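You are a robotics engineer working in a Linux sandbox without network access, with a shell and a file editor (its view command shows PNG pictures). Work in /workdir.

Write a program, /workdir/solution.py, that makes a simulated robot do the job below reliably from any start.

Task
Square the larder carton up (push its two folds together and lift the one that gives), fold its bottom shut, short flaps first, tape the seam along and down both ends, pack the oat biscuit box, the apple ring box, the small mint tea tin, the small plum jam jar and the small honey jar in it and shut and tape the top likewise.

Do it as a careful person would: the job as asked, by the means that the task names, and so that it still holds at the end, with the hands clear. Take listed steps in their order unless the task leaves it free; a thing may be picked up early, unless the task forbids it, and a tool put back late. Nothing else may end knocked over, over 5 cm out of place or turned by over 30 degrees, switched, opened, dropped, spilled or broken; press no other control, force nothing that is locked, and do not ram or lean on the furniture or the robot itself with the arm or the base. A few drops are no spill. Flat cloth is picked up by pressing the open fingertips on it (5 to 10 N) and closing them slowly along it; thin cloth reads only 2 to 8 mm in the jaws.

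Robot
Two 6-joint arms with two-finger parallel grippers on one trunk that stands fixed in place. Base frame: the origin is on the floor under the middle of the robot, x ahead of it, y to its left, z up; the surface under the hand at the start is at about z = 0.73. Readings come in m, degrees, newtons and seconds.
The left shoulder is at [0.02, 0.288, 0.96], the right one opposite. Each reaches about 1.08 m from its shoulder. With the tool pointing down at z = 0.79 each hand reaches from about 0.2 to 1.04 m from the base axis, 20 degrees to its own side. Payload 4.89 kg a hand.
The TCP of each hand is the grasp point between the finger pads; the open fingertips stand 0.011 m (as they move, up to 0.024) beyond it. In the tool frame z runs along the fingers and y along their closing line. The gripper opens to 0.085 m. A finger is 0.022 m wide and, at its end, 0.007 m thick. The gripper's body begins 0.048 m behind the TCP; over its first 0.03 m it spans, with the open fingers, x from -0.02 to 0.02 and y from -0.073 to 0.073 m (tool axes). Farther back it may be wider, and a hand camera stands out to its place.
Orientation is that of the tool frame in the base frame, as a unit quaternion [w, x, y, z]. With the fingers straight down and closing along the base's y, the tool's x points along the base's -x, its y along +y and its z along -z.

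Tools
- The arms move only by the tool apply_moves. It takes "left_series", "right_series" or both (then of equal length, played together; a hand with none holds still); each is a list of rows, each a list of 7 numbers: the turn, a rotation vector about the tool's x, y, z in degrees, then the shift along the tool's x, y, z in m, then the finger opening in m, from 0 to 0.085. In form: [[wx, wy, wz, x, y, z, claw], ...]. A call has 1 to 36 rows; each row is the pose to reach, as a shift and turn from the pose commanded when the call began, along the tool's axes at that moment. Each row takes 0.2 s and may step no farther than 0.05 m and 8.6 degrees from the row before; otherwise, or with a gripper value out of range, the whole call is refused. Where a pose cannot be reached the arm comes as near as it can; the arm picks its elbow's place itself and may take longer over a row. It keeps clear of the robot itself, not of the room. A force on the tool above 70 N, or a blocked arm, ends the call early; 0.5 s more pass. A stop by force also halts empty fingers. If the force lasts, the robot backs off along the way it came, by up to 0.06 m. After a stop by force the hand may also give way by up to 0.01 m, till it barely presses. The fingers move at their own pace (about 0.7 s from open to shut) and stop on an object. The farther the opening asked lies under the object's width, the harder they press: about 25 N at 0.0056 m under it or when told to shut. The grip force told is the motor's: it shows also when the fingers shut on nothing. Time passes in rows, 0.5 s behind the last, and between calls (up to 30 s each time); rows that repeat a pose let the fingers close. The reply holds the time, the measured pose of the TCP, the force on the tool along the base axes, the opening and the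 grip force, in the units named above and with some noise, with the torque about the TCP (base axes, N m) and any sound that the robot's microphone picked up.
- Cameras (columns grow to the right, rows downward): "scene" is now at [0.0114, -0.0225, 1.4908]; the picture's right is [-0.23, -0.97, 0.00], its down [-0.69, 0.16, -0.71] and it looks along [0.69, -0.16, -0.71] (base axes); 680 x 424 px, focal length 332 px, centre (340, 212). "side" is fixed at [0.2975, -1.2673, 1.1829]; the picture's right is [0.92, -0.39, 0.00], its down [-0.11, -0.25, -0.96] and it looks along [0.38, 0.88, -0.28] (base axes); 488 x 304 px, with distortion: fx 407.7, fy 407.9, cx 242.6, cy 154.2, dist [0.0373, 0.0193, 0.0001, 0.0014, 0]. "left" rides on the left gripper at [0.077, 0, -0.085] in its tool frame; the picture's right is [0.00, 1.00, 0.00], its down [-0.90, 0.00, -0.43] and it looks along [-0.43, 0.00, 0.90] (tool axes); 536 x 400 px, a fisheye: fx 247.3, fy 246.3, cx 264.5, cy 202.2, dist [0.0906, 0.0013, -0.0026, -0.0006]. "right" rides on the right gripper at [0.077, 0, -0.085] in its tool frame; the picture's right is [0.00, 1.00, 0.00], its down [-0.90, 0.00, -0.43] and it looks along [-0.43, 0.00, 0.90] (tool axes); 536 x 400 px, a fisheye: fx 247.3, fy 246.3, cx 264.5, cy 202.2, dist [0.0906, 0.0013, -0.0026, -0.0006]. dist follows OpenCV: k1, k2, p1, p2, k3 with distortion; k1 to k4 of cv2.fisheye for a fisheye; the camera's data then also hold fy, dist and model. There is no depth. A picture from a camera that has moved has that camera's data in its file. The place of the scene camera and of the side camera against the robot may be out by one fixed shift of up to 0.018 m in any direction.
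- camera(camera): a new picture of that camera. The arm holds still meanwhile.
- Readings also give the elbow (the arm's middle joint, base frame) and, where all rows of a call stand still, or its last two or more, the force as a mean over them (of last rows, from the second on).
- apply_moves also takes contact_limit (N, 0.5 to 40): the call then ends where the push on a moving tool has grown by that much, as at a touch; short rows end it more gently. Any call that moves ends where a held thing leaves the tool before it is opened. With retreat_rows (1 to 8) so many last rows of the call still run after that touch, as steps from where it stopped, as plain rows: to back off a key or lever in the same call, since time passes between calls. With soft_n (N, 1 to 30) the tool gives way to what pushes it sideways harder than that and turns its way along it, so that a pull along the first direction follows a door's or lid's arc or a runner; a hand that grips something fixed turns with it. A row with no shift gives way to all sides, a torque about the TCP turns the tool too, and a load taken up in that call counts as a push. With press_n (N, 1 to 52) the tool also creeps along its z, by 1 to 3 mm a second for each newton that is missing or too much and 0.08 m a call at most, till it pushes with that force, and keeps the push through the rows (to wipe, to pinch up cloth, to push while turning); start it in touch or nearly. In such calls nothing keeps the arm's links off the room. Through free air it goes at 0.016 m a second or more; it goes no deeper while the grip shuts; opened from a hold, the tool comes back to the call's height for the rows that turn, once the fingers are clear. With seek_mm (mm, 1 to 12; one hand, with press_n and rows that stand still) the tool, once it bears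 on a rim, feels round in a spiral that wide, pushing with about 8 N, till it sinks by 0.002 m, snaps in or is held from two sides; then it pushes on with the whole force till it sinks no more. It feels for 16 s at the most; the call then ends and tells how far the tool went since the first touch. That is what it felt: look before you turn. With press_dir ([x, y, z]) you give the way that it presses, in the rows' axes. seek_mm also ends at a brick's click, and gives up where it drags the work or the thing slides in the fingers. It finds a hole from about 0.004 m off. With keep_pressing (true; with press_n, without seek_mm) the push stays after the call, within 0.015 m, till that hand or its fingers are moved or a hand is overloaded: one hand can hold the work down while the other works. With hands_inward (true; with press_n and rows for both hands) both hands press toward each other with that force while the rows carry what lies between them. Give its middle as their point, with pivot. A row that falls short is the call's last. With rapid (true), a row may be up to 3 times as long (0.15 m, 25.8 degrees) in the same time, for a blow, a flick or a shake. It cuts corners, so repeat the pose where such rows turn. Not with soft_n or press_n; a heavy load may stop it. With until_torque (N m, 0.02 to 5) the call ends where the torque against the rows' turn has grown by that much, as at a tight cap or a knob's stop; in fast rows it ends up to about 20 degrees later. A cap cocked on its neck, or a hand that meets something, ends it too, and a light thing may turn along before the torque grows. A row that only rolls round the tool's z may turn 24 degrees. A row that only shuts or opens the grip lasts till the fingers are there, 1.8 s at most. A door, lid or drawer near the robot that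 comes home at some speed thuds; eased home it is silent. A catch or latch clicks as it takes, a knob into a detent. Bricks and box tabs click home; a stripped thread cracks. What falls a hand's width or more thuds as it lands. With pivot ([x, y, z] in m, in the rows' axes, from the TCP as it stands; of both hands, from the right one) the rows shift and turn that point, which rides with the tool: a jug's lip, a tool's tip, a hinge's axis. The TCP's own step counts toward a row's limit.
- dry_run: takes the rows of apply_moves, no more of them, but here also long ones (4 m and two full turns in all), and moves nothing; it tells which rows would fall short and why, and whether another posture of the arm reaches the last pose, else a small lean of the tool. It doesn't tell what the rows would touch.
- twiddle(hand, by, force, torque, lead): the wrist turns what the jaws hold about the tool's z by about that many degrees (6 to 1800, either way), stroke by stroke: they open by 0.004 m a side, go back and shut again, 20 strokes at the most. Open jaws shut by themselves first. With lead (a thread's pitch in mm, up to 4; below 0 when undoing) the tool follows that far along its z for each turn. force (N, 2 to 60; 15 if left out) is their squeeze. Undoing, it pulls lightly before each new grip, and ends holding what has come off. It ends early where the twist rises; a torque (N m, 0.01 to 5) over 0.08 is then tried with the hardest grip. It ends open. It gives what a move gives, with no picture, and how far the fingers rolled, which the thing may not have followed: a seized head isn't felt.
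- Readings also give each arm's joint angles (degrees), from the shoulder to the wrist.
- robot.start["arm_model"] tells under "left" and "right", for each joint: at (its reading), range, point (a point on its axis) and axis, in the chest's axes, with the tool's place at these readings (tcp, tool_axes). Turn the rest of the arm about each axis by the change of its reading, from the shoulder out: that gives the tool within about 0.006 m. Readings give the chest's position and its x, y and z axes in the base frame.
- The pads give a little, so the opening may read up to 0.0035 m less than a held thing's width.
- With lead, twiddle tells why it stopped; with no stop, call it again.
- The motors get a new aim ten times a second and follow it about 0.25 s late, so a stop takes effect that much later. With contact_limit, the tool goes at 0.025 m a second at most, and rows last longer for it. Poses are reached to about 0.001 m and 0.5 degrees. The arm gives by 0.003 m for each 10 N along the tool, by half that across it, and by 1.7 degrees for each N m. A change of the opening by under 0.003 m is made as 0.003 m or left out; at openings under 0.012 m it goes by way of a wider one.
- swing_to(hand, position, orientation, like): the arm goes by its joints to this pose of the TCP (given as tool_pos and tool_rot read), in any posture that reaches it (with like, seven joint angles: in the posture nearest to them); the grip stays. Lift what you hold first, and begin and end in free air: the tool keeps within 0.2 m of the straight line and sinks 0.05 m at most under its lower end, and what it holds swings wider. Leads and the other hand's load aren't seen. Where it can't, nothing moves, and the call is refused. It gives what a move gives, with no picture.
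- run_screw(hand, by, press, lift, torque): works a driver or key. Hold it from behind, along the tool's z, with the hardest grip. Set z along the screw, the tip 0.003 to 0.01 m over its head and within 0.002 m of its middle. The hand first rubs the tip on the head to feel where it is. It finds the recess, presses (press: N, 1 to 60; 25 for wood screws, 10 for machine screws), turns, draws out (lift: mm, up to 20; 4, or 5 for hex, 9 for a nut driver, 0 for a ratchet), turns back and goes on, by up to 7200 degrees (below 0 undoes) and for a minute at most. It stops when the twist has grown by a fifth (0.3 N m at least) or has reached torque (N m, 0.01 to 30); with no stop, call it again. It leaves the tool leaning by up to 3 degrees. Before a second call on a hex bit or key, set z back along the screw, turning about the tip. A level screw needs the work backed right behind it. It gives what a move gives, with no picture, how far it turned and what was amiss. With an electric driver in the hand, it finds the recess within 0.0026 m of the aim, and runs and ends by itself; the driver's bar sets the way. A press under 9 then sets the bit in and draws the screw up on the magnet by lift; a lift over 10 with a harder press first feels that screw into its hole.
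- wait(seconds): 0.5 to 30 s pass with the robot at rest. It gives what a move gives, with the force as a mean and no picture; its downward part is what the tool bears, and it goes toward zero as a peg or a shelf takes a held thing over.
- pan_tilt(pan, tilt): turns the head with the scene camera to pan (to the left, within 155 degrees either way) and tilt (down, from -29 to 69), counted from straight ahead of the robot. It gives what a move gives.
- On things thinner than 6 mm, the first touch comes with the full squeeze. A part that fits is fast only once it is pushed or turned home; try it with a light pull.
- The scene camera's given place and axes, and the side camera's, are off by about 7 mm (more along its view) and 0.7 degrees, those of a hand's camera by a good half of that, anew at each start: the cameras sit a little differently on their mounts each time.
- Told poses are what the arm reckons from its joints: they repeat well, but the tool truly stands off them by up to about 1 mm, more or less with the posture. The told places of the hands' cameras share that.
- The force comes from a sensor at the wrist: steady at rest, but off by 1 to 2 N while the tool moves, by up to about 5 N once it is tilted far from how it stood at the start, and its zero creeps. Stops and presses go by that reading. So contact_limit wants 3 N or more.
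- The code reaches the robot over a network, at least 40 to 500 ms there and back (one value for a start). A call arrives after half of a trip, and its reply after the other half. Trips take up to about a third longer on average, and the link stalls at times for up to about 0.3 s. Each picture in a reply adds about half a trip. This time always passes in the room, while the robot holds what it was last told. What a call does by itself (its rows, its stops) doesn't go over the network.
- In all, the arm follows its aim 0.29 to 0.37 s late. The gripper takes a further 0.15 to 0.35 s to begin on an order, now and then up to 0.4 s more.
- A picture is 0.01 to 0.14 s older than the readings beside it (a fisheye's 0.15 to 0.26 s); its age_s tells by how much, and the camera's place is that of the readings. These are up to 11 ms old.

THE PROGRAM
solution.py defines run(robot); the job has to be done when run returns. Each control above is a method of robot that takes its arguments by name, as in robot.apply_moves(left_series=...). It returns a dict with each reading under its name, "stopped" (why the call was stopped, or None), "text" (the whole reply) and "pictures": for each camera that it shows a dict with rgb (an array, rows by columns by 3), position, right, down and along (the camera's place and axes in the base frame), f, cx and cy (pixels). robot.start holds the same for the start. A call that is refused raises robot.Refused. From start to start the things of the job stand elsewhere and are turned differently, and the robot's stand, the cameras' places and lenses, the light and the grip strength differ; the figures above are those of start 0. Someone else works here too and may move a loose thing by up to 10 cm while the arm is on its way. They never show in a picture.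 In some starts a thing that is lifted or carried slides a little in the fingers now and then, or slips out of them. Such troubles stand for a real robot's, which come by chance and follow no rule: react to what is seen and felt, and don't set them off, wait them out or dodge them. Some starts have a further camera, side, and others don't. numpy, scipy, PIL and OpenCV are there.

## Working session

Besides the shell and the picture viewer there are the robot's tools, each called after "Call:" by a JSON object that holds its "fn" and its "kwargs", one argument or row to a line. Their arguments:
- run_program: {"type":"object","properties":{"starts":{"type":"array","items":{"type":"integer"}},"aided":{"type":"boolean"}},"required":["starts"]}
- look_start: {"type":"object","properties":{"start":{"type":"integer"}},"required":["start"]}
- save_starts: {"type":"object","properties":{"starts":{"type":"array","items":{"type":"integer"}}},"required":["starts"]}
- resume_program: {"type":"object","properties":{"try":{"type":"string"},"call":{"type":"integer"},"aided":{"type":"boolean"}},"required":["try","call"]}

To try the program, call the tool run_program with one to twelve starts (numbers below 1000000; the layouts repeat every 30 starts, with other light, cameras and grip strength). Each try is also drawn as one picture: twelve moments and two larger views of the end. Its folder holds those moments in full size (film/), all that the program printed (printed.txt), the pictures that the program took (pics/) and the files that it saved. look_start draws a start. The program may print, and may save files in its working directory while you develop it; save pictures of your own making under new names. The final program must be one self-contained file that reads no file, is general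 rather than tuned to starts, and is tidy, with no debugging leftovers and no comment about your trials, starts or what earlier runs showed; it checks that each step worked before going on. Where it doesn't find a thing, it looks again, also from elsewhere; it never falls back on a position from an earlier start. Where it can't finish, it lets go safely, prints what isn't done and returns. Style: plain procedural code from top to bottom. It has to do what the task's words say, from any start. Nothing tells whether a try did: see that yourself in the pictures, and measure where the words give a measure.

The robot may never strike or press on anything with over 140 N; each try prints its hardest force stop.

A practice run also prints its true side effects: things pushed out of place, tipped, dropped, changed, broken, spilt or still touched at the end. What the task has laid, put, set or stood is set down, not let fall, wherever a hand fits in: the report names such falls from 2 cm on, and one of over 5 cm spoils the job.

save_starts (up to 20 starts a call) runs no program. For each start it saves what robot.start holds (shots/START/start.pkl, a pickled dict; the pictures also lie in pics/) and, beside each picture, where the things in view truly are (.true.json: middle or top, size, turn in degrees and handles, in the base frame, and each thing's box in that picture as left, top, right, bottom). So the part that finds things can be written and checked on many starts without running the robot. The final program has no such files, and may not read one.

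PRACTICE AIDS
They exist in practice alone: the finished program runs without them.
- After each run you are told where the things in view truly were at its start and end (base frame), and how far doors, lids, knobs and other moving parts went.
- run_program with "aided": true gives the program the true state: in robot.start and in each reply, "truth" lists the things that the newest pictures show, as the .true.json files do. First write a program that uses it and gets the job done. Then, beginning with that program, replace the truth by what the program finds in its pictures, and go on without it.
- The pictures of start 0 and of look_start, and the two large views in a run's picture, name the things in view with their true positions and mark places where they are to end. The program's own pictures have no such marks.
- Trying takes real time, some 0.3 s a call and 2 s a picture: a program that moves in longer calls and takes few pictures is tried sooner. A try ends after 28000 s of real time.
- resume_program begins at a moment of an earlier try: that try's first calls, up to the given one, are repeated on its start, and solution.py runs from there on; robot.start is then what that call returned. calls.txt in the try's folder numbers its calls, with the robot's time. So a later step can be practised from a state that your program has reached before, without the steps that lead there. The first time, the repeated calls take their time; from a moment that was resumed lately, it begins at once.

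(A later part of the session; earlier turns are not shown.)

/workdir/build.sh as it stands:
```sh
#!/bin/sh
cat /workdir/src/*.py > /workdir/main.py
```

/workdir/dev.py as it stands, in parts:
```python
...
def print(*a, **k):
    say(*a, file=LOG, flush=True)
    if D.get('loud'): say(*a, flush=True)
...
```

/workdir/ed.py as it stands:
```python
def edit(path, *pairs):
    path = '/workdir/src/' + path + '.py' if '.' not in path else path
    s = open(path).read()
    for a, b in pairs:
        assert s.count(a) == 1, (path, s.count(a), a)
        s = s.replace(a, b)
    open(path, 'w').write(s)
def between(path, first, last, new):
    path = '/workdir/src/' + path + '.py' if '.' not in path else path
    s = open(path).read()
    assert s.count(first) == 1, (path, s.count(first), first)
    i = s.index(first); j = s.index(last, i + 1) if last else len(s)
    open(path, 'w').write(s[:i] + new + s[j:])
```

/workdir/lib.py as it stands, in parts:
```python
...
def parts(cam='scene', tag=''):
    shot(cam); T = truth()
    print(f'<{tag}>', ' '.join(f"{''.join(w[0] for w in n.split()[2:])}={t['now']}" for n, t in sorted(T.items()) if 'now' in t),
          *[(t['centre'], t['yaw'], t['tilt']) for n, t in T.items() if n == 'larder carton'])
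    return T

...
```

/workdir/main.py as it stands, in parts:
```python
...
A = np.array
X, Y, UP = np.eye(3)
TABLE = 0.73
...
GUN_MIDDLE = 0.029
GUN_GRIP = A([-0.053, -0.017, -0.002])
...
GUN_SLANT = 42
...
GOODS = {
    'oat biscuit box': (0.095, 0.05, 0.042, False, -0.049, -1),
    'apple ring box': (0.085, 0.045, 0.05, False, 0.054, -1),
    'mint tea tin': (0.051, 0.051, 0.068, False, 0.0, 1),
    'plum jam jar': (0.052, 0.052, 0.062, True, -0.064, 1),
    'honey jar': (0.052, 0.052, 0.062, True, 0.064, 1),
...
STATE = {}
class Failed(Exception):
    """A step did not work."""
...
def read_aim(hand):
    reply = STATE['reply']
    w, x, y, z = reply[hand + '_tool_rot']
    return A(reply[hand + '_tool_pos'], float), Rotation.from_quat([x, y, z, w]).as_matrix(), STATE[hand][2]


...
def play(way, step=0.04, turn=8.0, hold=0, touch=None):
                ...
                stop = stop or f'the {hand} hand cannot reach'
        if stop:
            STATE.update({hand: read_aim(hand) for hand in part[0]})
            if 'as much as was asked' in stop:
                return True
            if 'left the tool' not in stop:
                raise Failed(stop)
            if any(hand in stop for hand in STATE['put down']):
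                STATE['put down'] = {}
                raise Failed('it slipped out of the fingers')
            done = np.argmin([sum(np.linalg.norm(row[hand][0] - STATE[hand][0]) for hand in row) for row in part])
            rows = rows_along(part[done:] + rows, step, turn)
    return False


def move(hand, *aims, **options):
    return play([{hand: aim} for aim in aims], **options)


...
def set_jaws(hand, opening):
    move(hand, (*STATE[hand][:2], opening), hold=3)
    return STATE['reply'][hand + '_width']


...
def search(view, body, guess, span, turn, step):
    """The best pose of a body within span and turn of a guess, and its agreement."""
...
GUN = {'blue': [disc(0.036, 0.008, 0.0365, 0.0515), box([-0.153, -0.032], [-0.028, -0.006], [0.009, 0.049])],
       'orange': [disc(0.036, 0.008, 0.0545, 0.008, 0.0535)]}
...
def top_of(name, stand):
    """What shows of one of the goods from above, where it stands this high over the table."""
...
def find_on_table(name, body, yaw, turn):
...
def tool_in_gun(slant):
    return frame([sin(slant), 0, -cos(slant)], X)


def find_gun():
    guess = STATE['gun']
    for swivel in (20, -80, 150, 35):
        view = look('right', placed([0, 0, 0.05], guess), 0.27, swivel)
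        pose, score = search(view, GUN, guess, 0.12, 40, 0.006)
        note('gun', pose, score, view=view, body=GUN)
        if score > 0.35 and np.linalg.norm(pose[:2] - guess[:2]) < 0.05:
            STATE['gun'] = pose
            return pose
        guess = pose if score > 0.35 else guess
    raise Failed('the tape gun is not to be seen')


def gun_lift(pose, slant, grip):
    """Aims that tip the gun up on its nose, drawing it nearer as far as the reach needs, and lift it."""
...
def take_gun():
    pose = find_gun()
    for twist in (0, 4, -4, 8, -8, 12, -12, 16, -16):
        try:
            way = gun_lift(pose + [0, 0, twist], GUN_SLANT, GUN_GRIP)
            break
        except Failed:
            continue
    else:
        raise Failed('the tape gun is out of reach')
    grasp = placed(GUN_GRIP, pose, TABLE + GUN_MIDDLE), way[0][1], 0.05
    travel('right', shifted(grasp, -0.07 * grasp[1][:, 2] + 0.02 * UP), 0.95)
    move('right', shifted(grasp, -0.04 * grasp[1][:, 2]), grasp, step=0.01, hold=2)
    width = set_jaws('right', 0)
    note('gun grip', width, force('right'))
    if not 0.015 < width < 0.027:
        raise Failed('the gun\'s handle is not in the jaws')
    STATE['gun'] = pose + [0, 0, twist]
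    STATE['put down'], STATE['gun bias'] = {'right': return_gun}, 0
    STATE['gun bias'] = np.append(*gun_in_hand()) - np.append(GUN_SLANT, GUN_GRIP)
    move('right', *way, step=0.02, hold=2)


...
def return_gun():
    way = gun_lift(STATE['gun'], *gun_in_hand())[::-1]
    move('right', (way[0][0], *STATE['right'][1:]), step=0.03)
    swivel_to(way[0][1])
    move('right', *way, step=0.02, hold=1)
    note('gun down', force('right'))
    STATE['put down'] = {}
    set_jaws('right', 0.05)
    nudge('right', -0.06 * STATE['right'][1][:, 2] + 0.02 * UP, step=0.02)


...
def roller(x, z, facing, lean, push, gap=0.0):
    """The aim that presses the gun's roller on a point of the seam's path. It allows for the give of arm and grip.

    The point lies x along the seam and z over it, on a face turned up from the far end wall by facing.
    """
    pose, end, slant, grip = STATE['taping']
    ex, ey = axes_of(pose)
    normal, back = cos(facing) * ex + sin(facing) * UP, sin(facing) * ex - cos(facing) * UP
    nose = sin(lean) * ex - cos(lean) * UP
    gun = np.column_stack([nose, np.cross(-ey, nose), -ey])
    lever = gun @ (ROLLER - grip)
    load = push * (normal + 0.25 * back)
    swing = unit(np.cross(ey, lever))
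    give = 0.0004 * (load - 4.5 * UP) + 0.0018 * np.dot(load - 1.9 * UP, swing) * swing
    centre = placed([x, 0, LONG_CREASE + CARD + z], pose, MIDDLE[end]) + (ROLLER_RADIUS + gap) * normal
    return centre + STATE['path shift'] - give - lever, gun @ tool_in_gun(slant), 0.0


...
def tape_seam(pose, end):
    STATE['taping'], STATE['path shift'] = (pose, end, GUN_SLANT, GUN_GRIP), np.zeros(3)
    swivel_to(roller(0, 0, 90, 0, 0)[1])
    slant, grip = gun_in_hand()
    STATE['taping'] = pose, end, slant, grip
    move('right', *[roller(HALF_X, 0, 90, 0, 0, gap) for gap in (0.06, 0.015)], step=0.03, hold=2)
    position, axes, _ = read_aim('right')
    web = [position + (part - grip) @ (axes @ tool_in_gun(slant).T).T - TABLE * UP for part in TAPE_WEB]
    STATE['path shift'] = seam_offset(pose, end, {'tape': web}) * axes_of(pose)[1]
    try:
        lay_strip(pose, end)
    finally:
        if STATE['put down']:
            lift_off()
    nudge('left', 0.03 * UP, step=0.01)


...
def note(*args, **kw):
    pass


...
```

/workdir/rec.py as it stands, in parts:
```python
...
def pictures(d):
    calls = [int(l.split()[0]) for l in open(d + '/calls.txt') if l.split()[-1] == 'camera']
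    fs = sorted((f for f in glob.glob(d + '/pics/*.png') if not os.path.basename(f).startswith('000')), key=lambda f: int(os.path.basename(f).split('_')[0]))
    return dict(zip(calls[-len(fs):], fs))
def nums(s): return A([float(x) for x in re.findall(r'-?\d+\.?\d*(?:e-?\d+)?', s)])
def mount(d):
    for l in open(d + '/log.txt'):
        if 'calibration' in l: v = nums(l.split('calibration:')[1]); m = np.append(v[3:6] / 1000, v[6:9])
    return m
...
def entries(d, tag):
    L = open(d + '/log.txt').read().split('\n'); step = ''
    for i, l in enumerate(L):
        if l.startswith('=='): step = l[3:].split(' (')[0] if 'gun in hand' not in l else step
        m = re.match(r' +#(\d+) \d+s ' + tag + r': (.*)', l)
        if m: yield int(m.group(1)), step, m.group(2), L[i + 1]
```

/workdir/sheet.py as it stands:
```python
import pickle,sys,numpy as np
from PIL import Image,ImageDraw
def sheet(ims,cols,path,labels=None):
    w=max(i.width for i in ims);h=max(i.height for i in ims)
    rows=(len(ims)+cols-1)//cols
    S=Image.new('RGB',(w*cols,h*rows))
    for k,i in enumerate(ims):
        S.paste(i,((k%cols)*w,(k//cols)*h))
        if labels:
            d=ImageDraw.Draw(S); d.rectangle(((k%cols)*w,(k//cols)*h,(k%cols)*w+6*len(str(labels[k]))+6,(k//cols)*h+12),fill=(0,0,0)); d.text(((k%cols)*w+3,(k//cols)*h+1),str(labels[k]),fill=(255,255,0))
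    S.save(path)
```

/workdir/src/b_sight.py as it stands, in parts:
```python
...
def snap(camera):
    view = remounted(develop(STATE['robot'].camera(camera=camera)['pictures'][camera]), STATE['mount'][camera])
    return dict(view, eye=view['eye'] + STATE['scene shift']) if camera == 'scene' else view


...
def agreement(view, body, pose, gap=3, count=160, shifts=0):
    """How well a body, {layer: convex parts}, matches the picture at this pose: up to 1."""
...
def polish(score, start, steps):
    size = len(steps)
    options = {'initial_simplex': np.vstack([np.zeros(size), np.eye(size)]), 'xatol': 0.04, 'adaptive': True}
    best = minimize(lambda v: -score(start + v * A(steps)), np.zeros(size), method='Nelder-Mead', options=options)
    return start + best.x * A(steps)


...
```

```bash
cd /workdir && python - <<'E'
from ed import *
between('e_tape', "    STATE['gun'] = pose + [0, 0, twist]", "    move('right', (way[0][0]", '''    STATE.setdefault('gun place', pose + [0, 0, twist])
    STATE['put down'], STATE['gun grip'] = {'right': return_gun}, (GUN_SLANT, GUN_GRIP)
    move('right', *way, step=0.02, hold=2)


def gun_in_hand():
    """Whether the roll is seen in the hand. From it follow the tool's slant against the gun and the gripped point."""
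    view = snap('right')
    position, axes, _ = read_aim('right')

    def roll(v):
        gun = axes @ tool_in_gun(v[0]).T
        return {layer: [position + (parts[0] - GUN_MIDDLE * UP - v[1:]) @ gun.T - TABLE * UP] for layer, parts in GUN.items()}
    fit = np.append(*STATE['gun grip'])
    for gap in (16, 6, 2):
        fit = polish(lambda v: agreement(view, roll(v), np.zeros(3), gap), fit, gap * A([0.2, 4e-4, 2e-4, 4e-4]))
    seen = agreement(view, roll(fit), np.zeros(3)) > 0.5
    note('in hand', fit[0], fit[1:] * 1000, agreement(view, roll(fit), np.zeros(3)), view=view, pose=np.zeros(3), body=roll(fit))
    if seen:
        STATE['gun grip'] = fit[0], fit[1:]
    return seen


def return_gun():
    gun_in_hand()
    way = gun_lift(STATE['gun place'], *STATE['gun grip'])[::-1]
''')
edit('e_tape',
("""    STATE['put down'] = {}
    set_jaws('right', 0.05)
""", """    STATE['put down'], STATE['gun'] = {}, STATE.pop('gun place')
    set_jaws('right', 0.05)
"""),
("    pose, end, slant, grip = STATE['taping']\n", "    (pose, end), (slant, grip) = STATE['taping'], STATE['gun grip']\n"),
("STATE['taping'], STATE['path shift'] = (pose, end, GUN_SLANT, GUN_GRIP), np.zeros(3)", "STATE['taping'], STATE['path shift'] = (pose, end), np.zeros(3)"),
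("""    slant, grip = gun_in_hand()
    STATE['taping'] = pose, end, slant, grip
""", """    if not gun_in_hand():
        raise Failed('the tape gun is not seen in the hand')
    slant, grip = STATE['gun grip']
"""),
("if score > 0.35 and np.linalg.norm", "if score > 0.55 and np.linalg.norm"),
("guess = pose if score > 0.35 else guess", "guess = pose if score > 0.55 else find_on_table('tape gun', GUN, 0, 180)"))
E
./build.sh; for s in 11 14 10 12; do echo "--- $s"; sed -n '/== pack the oat/,/== fold the top/p' runs/054_start$s/log.txt | grep -v "carton:\|truth [a-z]*=" | cut -c1-250 | head -${N:-34}; done
```

```text
--- 11
== pack the oat biscuit box (call 163, 581s, cpu 34)
     moved arder carton by [0.041 0.015 0.05] to [0.789, -0.202, 0.782] -45.0 90
  #167 591s goods: {apple:((0.881 -0.0263 64.3) 0.01 0.99), plum :((0.7501 0.1127 2.2) 0.01 0.98), oat b:((0.7907 -0.007 64.7) 0.01 1.0), mint :((0.8364 0.0852 -25.6) 0.01 0.96), honey:((0.7081 0.0269 8.1) 0.01 0.94)} 
  #169 601s close look: oat biscuit box [0.7913 -0.008 64.0] [0.0006 -0.001 -0.6229] 1.0 
     truth oat biscuit box [0.791, -0.007, 0.761] -116.0
FAILED at #171 pack the oat biscuit box: Failed('the fingers met something on the way to the oat biscuit box') @pack:1223 pick:1145
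     moved  biscuit box by [-0.018 0.025 0] to [0.773, 0.018, 0.761] -117.0 0
  #180 625s goods: {apple:((0.8808 -0.0261 64.2) 0.01 0.98), plum :((0.7506 0.1125 1.5) 0.01 0.83), oat b:((0.7738 0.0174 63.3) 0.01 1.0), mint :((0.8362 0.085 -24.9) 0.01 0.95), honey:((0.7083 0.0273 10.9) 0.01 0.92)} 
FAILED at #182 pack the oat biscuit box: Failed('the oat biscuit box is out of reach') @pack:1224 bring_nearer:1212
  #189 649s goods: {apple:((0.8812 -0.0263 64.1) 0.01 0.98), plum :((0.7505 0.1126 -2.3) 0.01 0.96), oat b:((0.7723 0.0163 64.3) 0.01 1.0), mint :((0.8364 0.085 -24.7) 0.01 0.96), honey:((0.7086 0.0269 -3.4) 0.01 0.94)} 
FAILED at #191 pack the oat biscuit box: Failed('the oat biscuit box is out of reach') @pack:1224 bring_nearer:1212
--- 14
== pack the oat biscuit box (call 159, 602s, cpu 33)
     moved arder carton by [0.022 0.035 0.05] to [0.831, -0.224, 0.782] -45.0 90
  #163 613s goods: {apple:((0.9634 -0.0389 56.3) 0.01 0.98), plum :((0.8531 0.1162 3.8) 0.01 0.99), oat b:((0.8776 -0.0071 56.0) 0.01 1.0), mint :((0.9344 0.0771 -34.3) 0.01 0.97), honey:((0.7999 0.0369 2.3) 0.01 0.97)} 
  #165 626s close look: oat biscuit box [0.8774 -0.0049 56.6] [-0.0002 0.0022 0.6699] 0.9908 
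     truth oat biscuit box [0.877, -0.007, 0.761] -123.0
  #168 634s grip: 0.048 16.2 
  #173 653s set: oat biscuit box True [-0.0014 -0.0024 -0.0006] [-0.2 0.1 -0.4] 
== pack the apple ring box (call 176, 660s, cpu 40)
     moved  biscuit box by [-0.151 -0.259 -0.003] to [0.726, -0.266, 0.758] -46.0 0
  #181 676s goods: {apple:((0.9634 -0.0389 56.3) 0.01 0.98), plum :((0.8531 0.1162 4.6) 0.01 1.0), mint :((0.9342 0.0772 -34.6) 0.01 0.97), honey:((0.7996 0.0372 3.0) 0.01 0.98)} 
  #183 688s close look: apple ring box [0.9644 -0.0358 56.1] [0.001 0.0031 -0.1793] 0.9106 
     truth apple ring box [0.964, -0.038, 0.765] -123.0
  #186 695s grip: 0.0444 21.6 
  #191 715s set: apple ring box True [-0.0022 -0.0024 0.0024] [-1.2 0.5 0.8] 
== pack the mint tea tin (call 194, 721s, cpu 45)
     moved ple ring box by [-0.173 -0.303 -0.003] to [0.791, -0.341, 0.762] 135.0 0
  #198 731s goods: {plum :((0.8532 0.1162 2.6) 0.01 1.0), mint :((0.9343 0.0772 -34.2) 0.01 0.97), honey:((0.7997 0.0371 -2.2) 0.01 0.99)} 
  #202 747s close look: mint tea tin [0.9288 0.0798 -32.9] [-0.0055 0.0027 1.3] 0.9722 
     truth small mint tea tin [0.934, 0.08, 0.774] -123.0
  #205 754s grip: 0.0508 22.4 
     moved mint tea tin by [-0.156 0.08 -0.01] to [0.778, 0.16, 0.764] -124.0 0
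  #215 785s close look: mint tea tin [0.7788 0.1607 -34.2] [-0.002 0.002 2.5] 0.4399 
     truth small mint tea tin [0.778, 0.16, 0.764] -124.0
FAILED at #215 pack the mint tea tin: Failed('the mint tea tin is no longer where it was') @pack:1223 pick:1139
  #224 807s goods: {plum :((0.8532 0.1161 2.9) 0.01 1.0), mint :((0.7872 0.1528 -36.5) 0.01 0.85), honey:((0.7998 0.0369 8.7) 0.01 0.99)} 
  #228 821s close look: mint tea tin [0.7747 0.1627 -33.7] [-0.0125 0.0099 2.8] 0.4964 
     truth small mint tea tin [0.778, 0.16, 0.764] -124.0
FAILED at #228 pack the mint tea tin: Failed('the mint tea tin is no longer where it was') @pack:1224 bring_nearer:1208 pick:1139
  #237 842s goods: {plum :((0.8532 0.1163 4.3) 0.01 1.0), mint :((0.7871 0.1529 -36.8) 0.01 0.86), honey:((0.7996 0.0372 2.3) 0.01 0.99)} 
  #241 856s close look: mint tea tin [0.7746 0.1625 -34.4] [-0.0125 0.0096 2.4] 0.4975 
     truth small mint tea tin [0.778, 0.16, 0.764] -124.0
FAILED at #241 pack the mint tea tin: Failed('the mint tea tin is no longer where it was') @pack:1224 bring_nearer:1208 pick:1139
--- 10
== pack the oat biscuit box (call 161, 608s, cpu 32)
     moved arder carton by [0.028 0.027 0.05] to [0.833, -0.206, 0.782] -45.0 90
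  #165 619s goods: {plum :((0.8669 0.0195 7.4) 0.01 1.0), oat b:((0.9338 0.1267 13.1) 0.01 0.96), mint :((0.8343 0.104 13.7) 0.01 0.72), honey:((0.96 0.0408 -0.156) 0.01 0.89)} 
  #169 638s close look: oat biscuit box [0.9344 0.1258 13.3] [0.0006 -0.0009 0.2323] 0.8047 
     truth oat biscuit box [0.931, 0.129, 0.761] 14.0
  #172 645s grip: 0.0469 18.9 
     moved  biscuit box by [-0.163 -0.007 -0.003] to [0.768, 0.122, 0.758] 13.0 8
     moved mint tea tin by [0.021 0.003 0] to [0.851, 0.108, 0.774] 6.0 0
  #182 677s close look: oat biscuit box [0.7804 0.1278 12.5] [0.0112 0.0074 -0.0002] 0.7821 
     truth oat biscuit box [0.768, 0.122, 0.758] 13.0
  #185 684s grip: 0.0465 15.7 
  #190 704s set: oat biscuit box True [-0.0023 -0.0019 -0.0078] [-2.0 1.0 -0.7] 
== pack the apple ring box (call 193, 711s, cpu 40)
     moved  biscuit box by [-0.033 -0.374 0] to [0.735, -0.252, 0.758] 133.0 0
  #198 728s goods: {plum :((0.8668 0.0196 1.5) 0.01 1.0), mint :((0.8539 0.1068 6.4) 0.01 0.79), honey:((0.9599 0.0409 -1.9) 0.01 0.89)} 
  #201 742s goods: {apple:((0.889 0.2106 13.1) 0.01 0.8), plum :((0.8632 0.0206 4.7) 0.01 1.0), mint :((0.8502 0.1073 6.9) 0.01 0.86), honey:((0.9563 0.042 -3.1) 0.01 0.85)} 
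  #205 760s close look: apple ring box [0.8871 0.2059 13.8] [-0.0019 -0.0047 0.6231] 0.593 
     truth apple ring box [0.888, 0.211, 0.765] 13.0
  #208 767s grip: 0.0439 25.2 
     moved ple ring box by [-0.151 0.007 -0.004] to [0.737, 0.218, 0.761] 14.0 8
  #218 800s close look: apple ring box [0.7452 0.2232 13.5] [0.0079 0.0065 0.1019] 0.7372 
     truth apple ring box [0.737, 0.218, 0.761] 14.0
  #221 807s grip: 0.0446 27.2 
     moved ple ring box by [0.06 -0.528 0.049] to [0.797, -0.31, 0.81] -43.0 14
     moved ple ring box by [-0.059 0.531 -0.049] to [0.738, 0.221, 0.761] 14.0 8
  #237 858s goods: {apple:((0.7435 0.2193 19.6) 0.01 0.66), plum :((0.8671 0.0199 6.4) 0.01 1.0), mint :((0.8543 0.1073 6.2) 0.01 0.66), honey:((0.9601 0.0412 5.9) 0.01 0.85)} 
  #239 869s close look: apple ring box [0.7367 0.2245 11.9] [-0.0068 0.0051 -7.7] 0.5724 
     truth apple ring box [0.738, 0.221, 0.761] 14.0
  #242 877s grip: 0.0446 24.7 
  #247 896s set: apple ring box True [0.0007 -0.0019 0.0083] [-0.2 1.3 2.3] 
== pack the mint tea tin (call 250, 902s, cpu 56)
     moved ple ring box by [0.066 -0.543 0.001] to [0.804, -0.322, 0.762] -46.0 0
  #254 913s goods: {plum :((0.8672 0.0197 7.2) 0.01 1.0), mint :((0.8546 0.1069 6.1) 0.01 0.73), honey:((0.9602 0.041 3.8) 0.01 0.89)} 
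  #257 926s close look: mint tea tin [0.8538 0.1058 5.5] [-0.0008 -0.0012 -0.6818] 0.7854 
--- 12
== pack the oat biscuit box (call 164, 604s, cpu 33)
     moved arder carton by [0.026 0.029 0.05] to [0.787, -0.27, 0.782] -45.0 90
  #168 614s goods: {apple:((0.8217 -0.0641 73.9) 0.01 0.99), plum :((0.6698 0.0496 -3.3) 0.01 1.0), oat b:((0.7302 -0.0599 73.7) 0.01 1.0), mint :((0.7591 0.0377 -16.8) 0.01 0.98), honey:((0.6435 -0.0419 -4.6) 0.01 1.0)} 
  #170 624s close look: oat biscuit box [0.7313 -0.062 74.0] [0.0011 -0.0021 0.3079] 1.0 
     truth oat biscuit box [0.73, -0.061, 0.761] -105.0
  #173 632s grip: 0.0484 20.6 
  #179 655s set: oat biscuit box True [-0.0013 -0.0027 -0] [-1.1 0 1.2] 
== pack the apple ring box (call 182, 662s, cpu 40)
     moved  biscuit box by [-0.049 -0.249 -0.003] to [0.681, -0.31, 0.758] 134.0 0
  #187 678s goods: {apple:((0.8214 -0.0638 73.9) 0.01 0.99), plum :((0.6696 0.0498 10.3) 0.01 1.0), mint :((0.7591 0.0381 -16.5) 0.01 0.98), honey:((0.6435 -0.0417 6.3) 0.01 1.0)} 
  #189 690s close look: apple ring box [0.824 -0.0587 74.0] [0.0026 0.0051 0.0268] 0.9636 
     truth apple ring box [0.823, -0.062, 0.765] -105.0
FAILED at #191 pack the apple ring box: Failed('the fingers met something on the way to the apple ring box') @pack:1223 pick:1145
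     moved ple ring box by [-0.043 0.017 0] to [0.78, -0.045, 0.765] -103.0 0
  #200 715s goods: {apple:((0.7803 -0.046 75.3) 0.01 0.99), plum :((0.6698 0.0496 3.8) 0.01 1.0), mint :((0.7593 0.0377 -16.4) 0.01 0.97), honey:((0.6435 -0.0419 1.8) 0.01 1.0)} 
  #202 727s close look: apple ring box [0.7815 -0.0412 75.1] [0.0013 0.0048 -0.2264] 0.9467 
     truth apple ring box [0.78, -0.045, 0.765] -103.0
  #205 734s grip: 0.0444 26.4 
  #210 754s set: apple ring box True [-0.0013 -0.002 0.0029] [-0.5 0.3 0.4] 
== pack the mint tea tin (call 213, 760s, cpu 51)
     moved ple ring box by [-0.03 -0.337 -0.003] to [0.75, -0.382, 0.762] 134.0 0
  #217 770s goods: {plum :((0.6698 0.0497 4.2) 0.01 1.0), mint :((0.7592 0.0376 -17.0) 0.01 0.97), honey:((0.6435 -0.0422 0.5299) 0.01 0.99)} 
  #219 778s close look: mint tea tin [0.7586 0.0404 -16.3] [-0.0005 0.0028 0.7594] 0.9797 
     truth small mint tea tin [0.757, 0.04, 0.774] -105.0
  #222 785s grip: 0.0508 26.4 
  #227 805s set: mint tea tin True [0.002 0.0016 0.0018] [0.7 -0.3 1.0] 
== pack the plum jam jar (call 230, 811s, cpu 53)
     moved mint tea tin by [-0.001 -0.342 -0.006] to [0.756, -0.302, 0.768] 44.0 0
  #235 828s goods: {plum :((0.6696 0.0497 2.3) 0.01 1.0), honey:((0.6433 -0.0418 0.1562) 0.01 1.0)} 
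  #237 835s close look: plum jam jar [0.6682 0.0514 7.9] [-0.0014 0.0017 5.7] 1 
     truth small plum jam jar [0.666, 0.049, 0.771] -105.0
  #240 842s grip: 0.052 26.5 
  #245 861s set: plum jam jar True [0.0015 0.0024 0.0032] [0.9 -0.3 0.3] 
== pack the honey jar (call 248, 868s, cpu 54)
```

```bash
cd /workdir && python - <<'E'
import glob
from PIL import Image
from sheet import sheet
fs=[]
for r,ns in (('10',(169,182,205,218,239,257)),('14',(202,215,228)),('11',(169,172,174))):
    for n in ns: fs+=glob.glob(f'runs/054_start{r}/o_{n}_*.png')
sheet([Image.open(f).convert('RGB').resize((536,400)) for f in fs],3,'/tmp/v.png',[f[9:] for f in fs])
E
```

```text
(no output)
```

View /tmp/v.png

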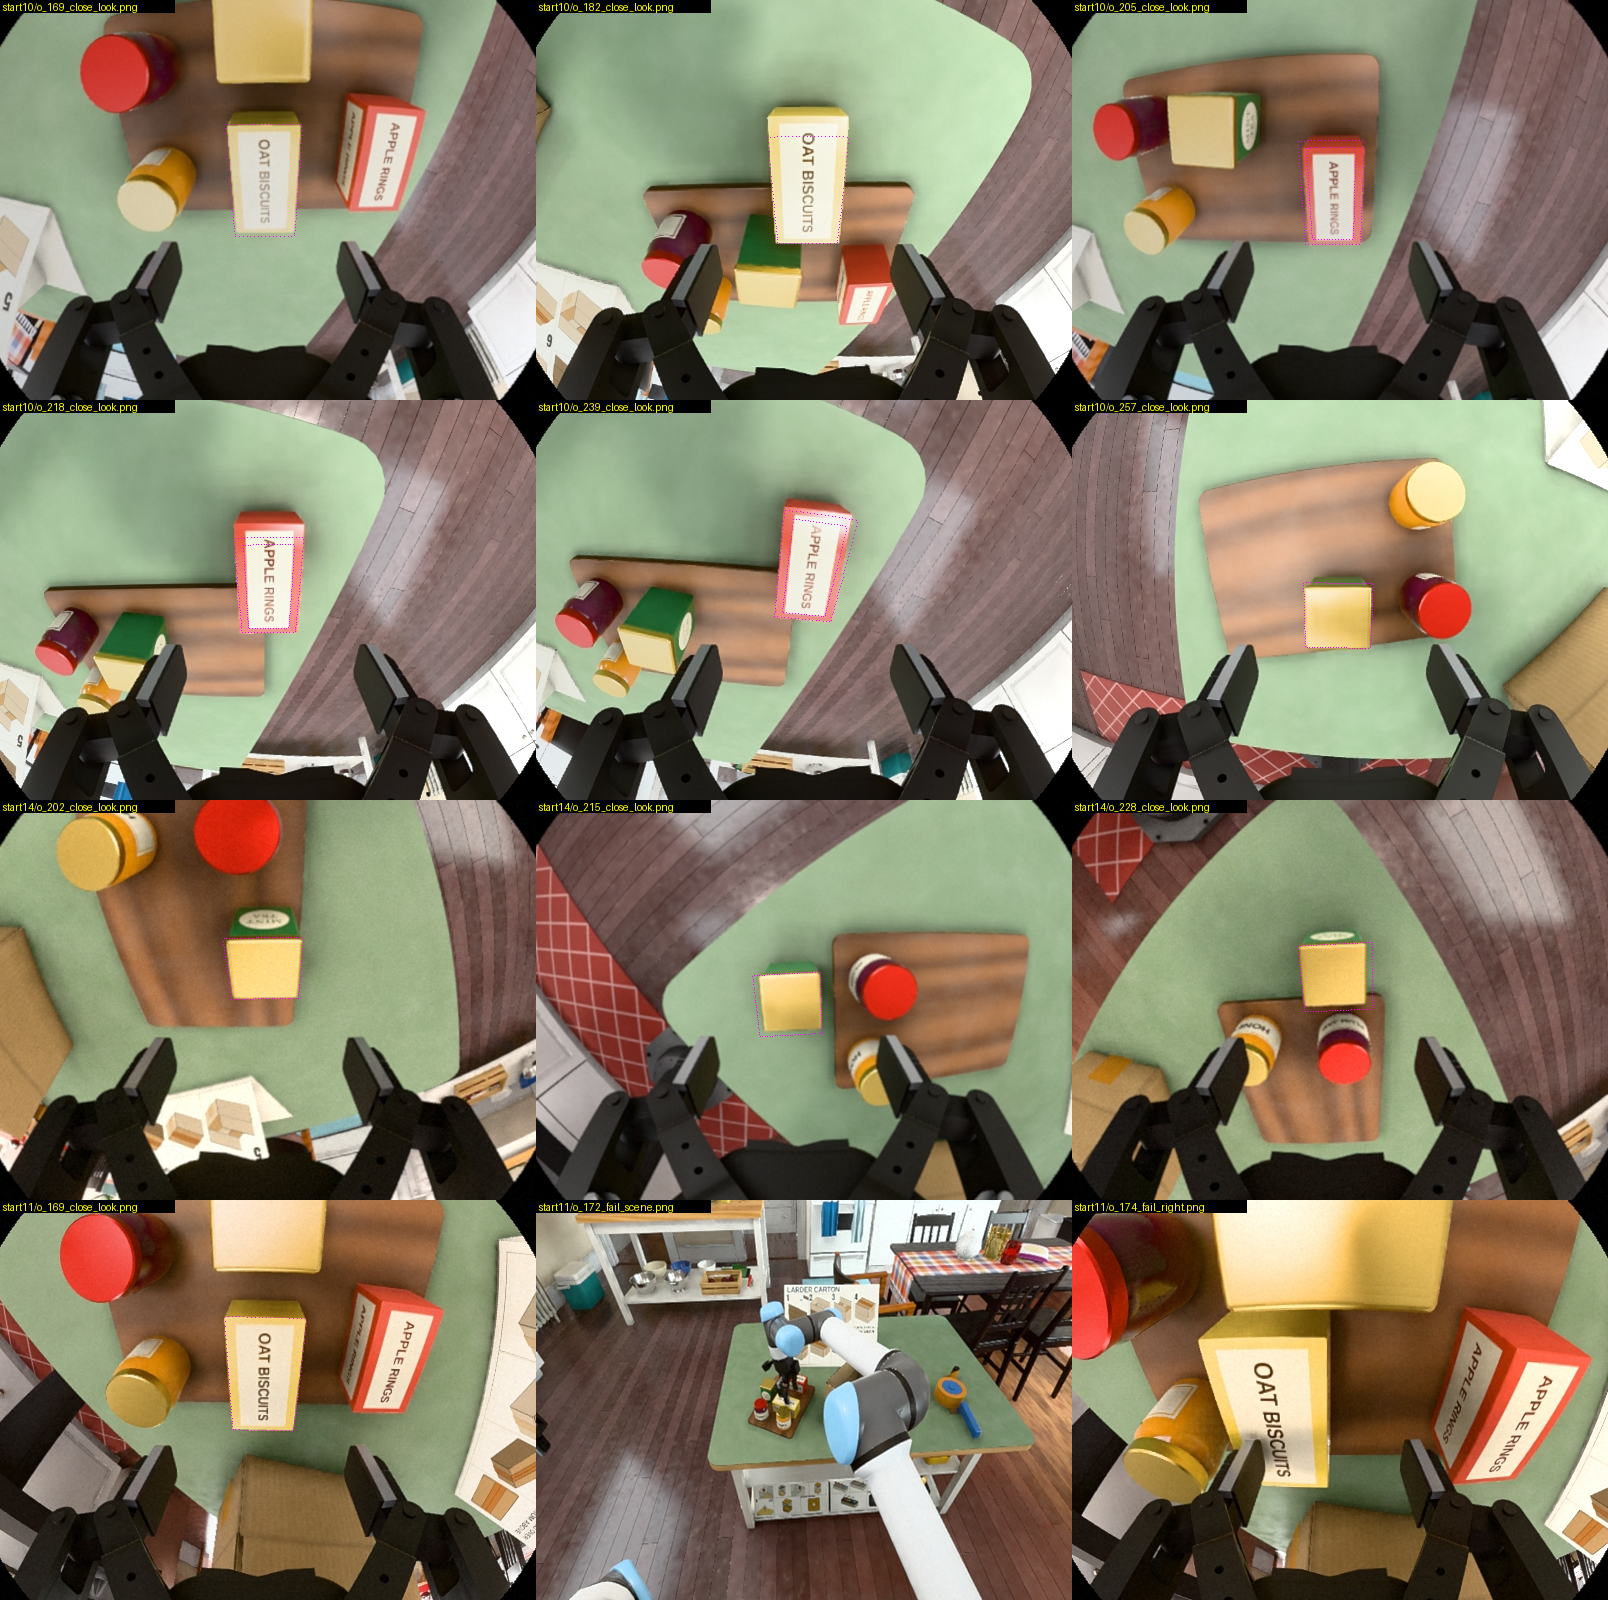

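```bash
cd /workdir && cat > g7.py <<'E'
import rec, glob, re, numpy as np, main as M
from main import *
np.set_printoptions(precision=1, suppress=True, linewidth=200)
full={n[:5]:n for n in GOODS}
res={}
for d in sorted(glob.glob('runs/05[34]*')):
    P=rec.pictures(d); m=rec.mount(d)
    for n,step,t,_ in rec.entries(d,'goods'):
        v=rec.view(P[n],m)
        for k,a in re.findall(r'([a-z ]{5}):\(\(([^)]*)\) ',t):
            name=full[k]; p=rec.nums(a); L,W,H,rnd=GOODS[name][:4]
            def body(s): return top_of(name,s)
            f=np.append(p,0.005)
            for gap in (3,1.2): f=polish(lambda f: agreement(v,body(f[3]),f,gap),f,[.001,.001,1,.004])
            res.setdefault(name,[]).append((round(f[3]*1e3,1), d[14:]))
for k,v in res.items():
    a=np.array([x[0] for x in v]); print(k,len(a),np.percentile(a,[5,25,50,75,95]),[x for x in v if abs(x[0]-np.median(a))>4.5])
E
time python g7.py
```

```text
apple ring box 28 [ 7.5  8.2  9.8 10.7 12.1] [(np.float64(2.5), '10')]
plum jam jar 56 [ 6.8 10.6 14.1 15.6 20. ] [(np.float64(2.9), '5'), (np.float64(9.5), '6'), (np.float64(9.5), '6'), (np.float64(7.2), '10'), (np.float64(6.8), '10'), (np.float64(7.4), '10'), (np.float64(7.3), '10'), (np.float64(6.7), '10'), (np.float64(6.7), '10'), (np.float64(19.3), '12'), (np.float64(20.0), '12'), (np.float64(20.0), '12'), (np.float64(20.2), '12'), (np.float64(20.4), '12')]
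oat biscuit box 15 [ 7.7  8.1  9.   9.5 12.1] []
mint tea tin 44 [-7.7 -3.  -1.8 -0.3  2.3] [(np.float64(-7.9), '2'), (np.float64(-6.4), '6'), (np.float64(-12.6), '14'), (np.float64(-12.7), '14'), (np.float64(3.1), '16')]
honey jar 68 [ 7.   8.6  9.9 10.9 14.2] [(np.float64(2.2), '5'), (np.float64(14.8), '15')]
real	0m27.031s
user	0m27.033s
sys	0m0.120s
```

```bash
cd /workdir && cat > g8.py <<'E'
import rec, glob, re, numpy as np, main as M
from main import *
np.set_printoptions(precision=1, suppress=True, linewidth=200)
res={}
for d in sorted(glob.glob('runs/05[34]*')):
    P=rec.pictures(d); m=rec.mount(d)
    for n,step,t,tr in rec.entries(d,'close look'):
        left='left' in P[n]
        v=rec.view(P[n],m*(not left)); name=t.split(' [')[0]; p=rec.nums(t)[:3]
        f=np.append(p,0.005)
        for gap in (4,2): f=polish(lambda f: agreement(v,top_of(name,f[3]),f,gap),f,[.001,.001,1,.004])
        T=rec.nums(tr) if 'truth' in tr else [0,0,0]
        st=round((T[2]-0.73-GOODS[name][2]/2)*1e3)
        sc=[search(v,top_of(name,s),p,.016,0 if GOODS[name][3] else 5,.002) for s in (0,.01)]
        res.setdefault(name,[]).append(f"{d[14:]}{'L' if left else ''}:{st}>{f[3]*1e3:.0f}({sc[0][1]:.2f} {sc[1][1]:.2f})")
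for k,v in res.items(): print(k,' '.join(v))
E
time python g8.py
```

```text
oat biscuit box 2:10>10(0.56 1.00) 4:10>8(0.62 0.92) 5:10>11(0.72 0.86) 6L:10>11(0.83 0.90) 6:0>-2(0.94 0.55) 8L:10>9(0.84 0.98) 8:0>1(0.84 0.80) 9L:10>14(0.76 0.92) 9:0>-4(0.91 0.59) 10L:10>3(0.91 0.81) 10:7>1(0.78 0.69) 11:10>9(0.84 1.00) 12:10>9(0.99 1.00) 13:10>10(0.52 0.84) 14:10>9(0.80 0.99) 15:10>8(0.80 1.00) 16:10>9(0.57 1.00)
apple ring box 2:10>7(0.64 0.87) 4:10>8(0.62 0.78) 5:10>7(0.69 0.89) 6L:10>6(0.76 0.88) 6:0>-5(0.87 0.70) 8:10>7(0.61 0.80) 9:10>8(0.68 0.92) 10L:10>-1(0.86 0.60) 10:6>-1(0.74 0.50) 10:6>-0(0.70 0.57) 12:10>9(0.70 0.96) 12:10>8(0.64 0.95) 13:10>8(0.58 0.78) 14:10>9(0.70 0.91) 15:10>7(0.67 0.88) 16L:10>6(0.84 0.90) 16:0>-4(0.88 0.63)
mint tea tin 2:10>2(1.00 0.97) 4:10>3(1.00 0.99) 5L:10>12(0.51 0.71) 5:0>-9(0.92 0.55) 6L:10>-1(1.00 0.98) 6:0>-14(0.80 0.55) 8:10>-2(0.98 0.90) 9:10>0(1.00 0.98) 10:10>1(0.91 0.78) 12:10>-1(1.00 0.98) 13:10>1(0.99 0.96) 14L:10>4(1.00 0.97) 14:0>-9(0.89 0.44) 14L:0>-10(0.98 0.50) 14L:0>-13(0.98 0.50) 15:10>-0(1.00 0.97) 16:10>-2(1.00 0.95)
plum jam jar 2:10>12(0.62 1.00) 4:10>10(0.62 1.00) 5L:10>17(0.51 0.78) 5:0>0(1.00 0.70) 5:0>-1(1.00 0.66) 6L:10>11(0.75 1.00) 6:0>1(1.00 0.68) 8L:10>5(0.87 0.97) 8:0>-2(0.80 0.44) 9L:10>17(0.58 1.00) 9:0>4(1.00 0.88) 10:10>13(0.61 1.00) 12:10>13(0.66 1.00) 13:10>9(0.63 1.00) 15:10>15(0.59 1.00) 16:10>16(0.53 1.00)
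honey jar 2:10>12(0.61 0.95) 4L:10>6(1.00 0.96) 4:0>0(0.92 0.69) 5L:10>25(0.57 0.56) 5:0>1(0.98 0.69) 5:0>0(0.99 0.69) 6L:10>11(0.75 0.95) 6:0>-2(0.87 0.59) 8L:10>9(0.70 0.79) 8:0>1(0.94 0.66) 9L:10>15(0.63 0.96) 9:0>-1(1.00 0.82) 10L:10>5(0.76 0.78) 10:0>2(0.82 0.66) 12:10>9(1.00 1.00) 13:10>11(0.59 0.87) 15:10>9(0.89 1.00) 16:10>10(0.83 1.00)
real	0m18.973s
user	0m18.973s
sys	0m0.112s
```

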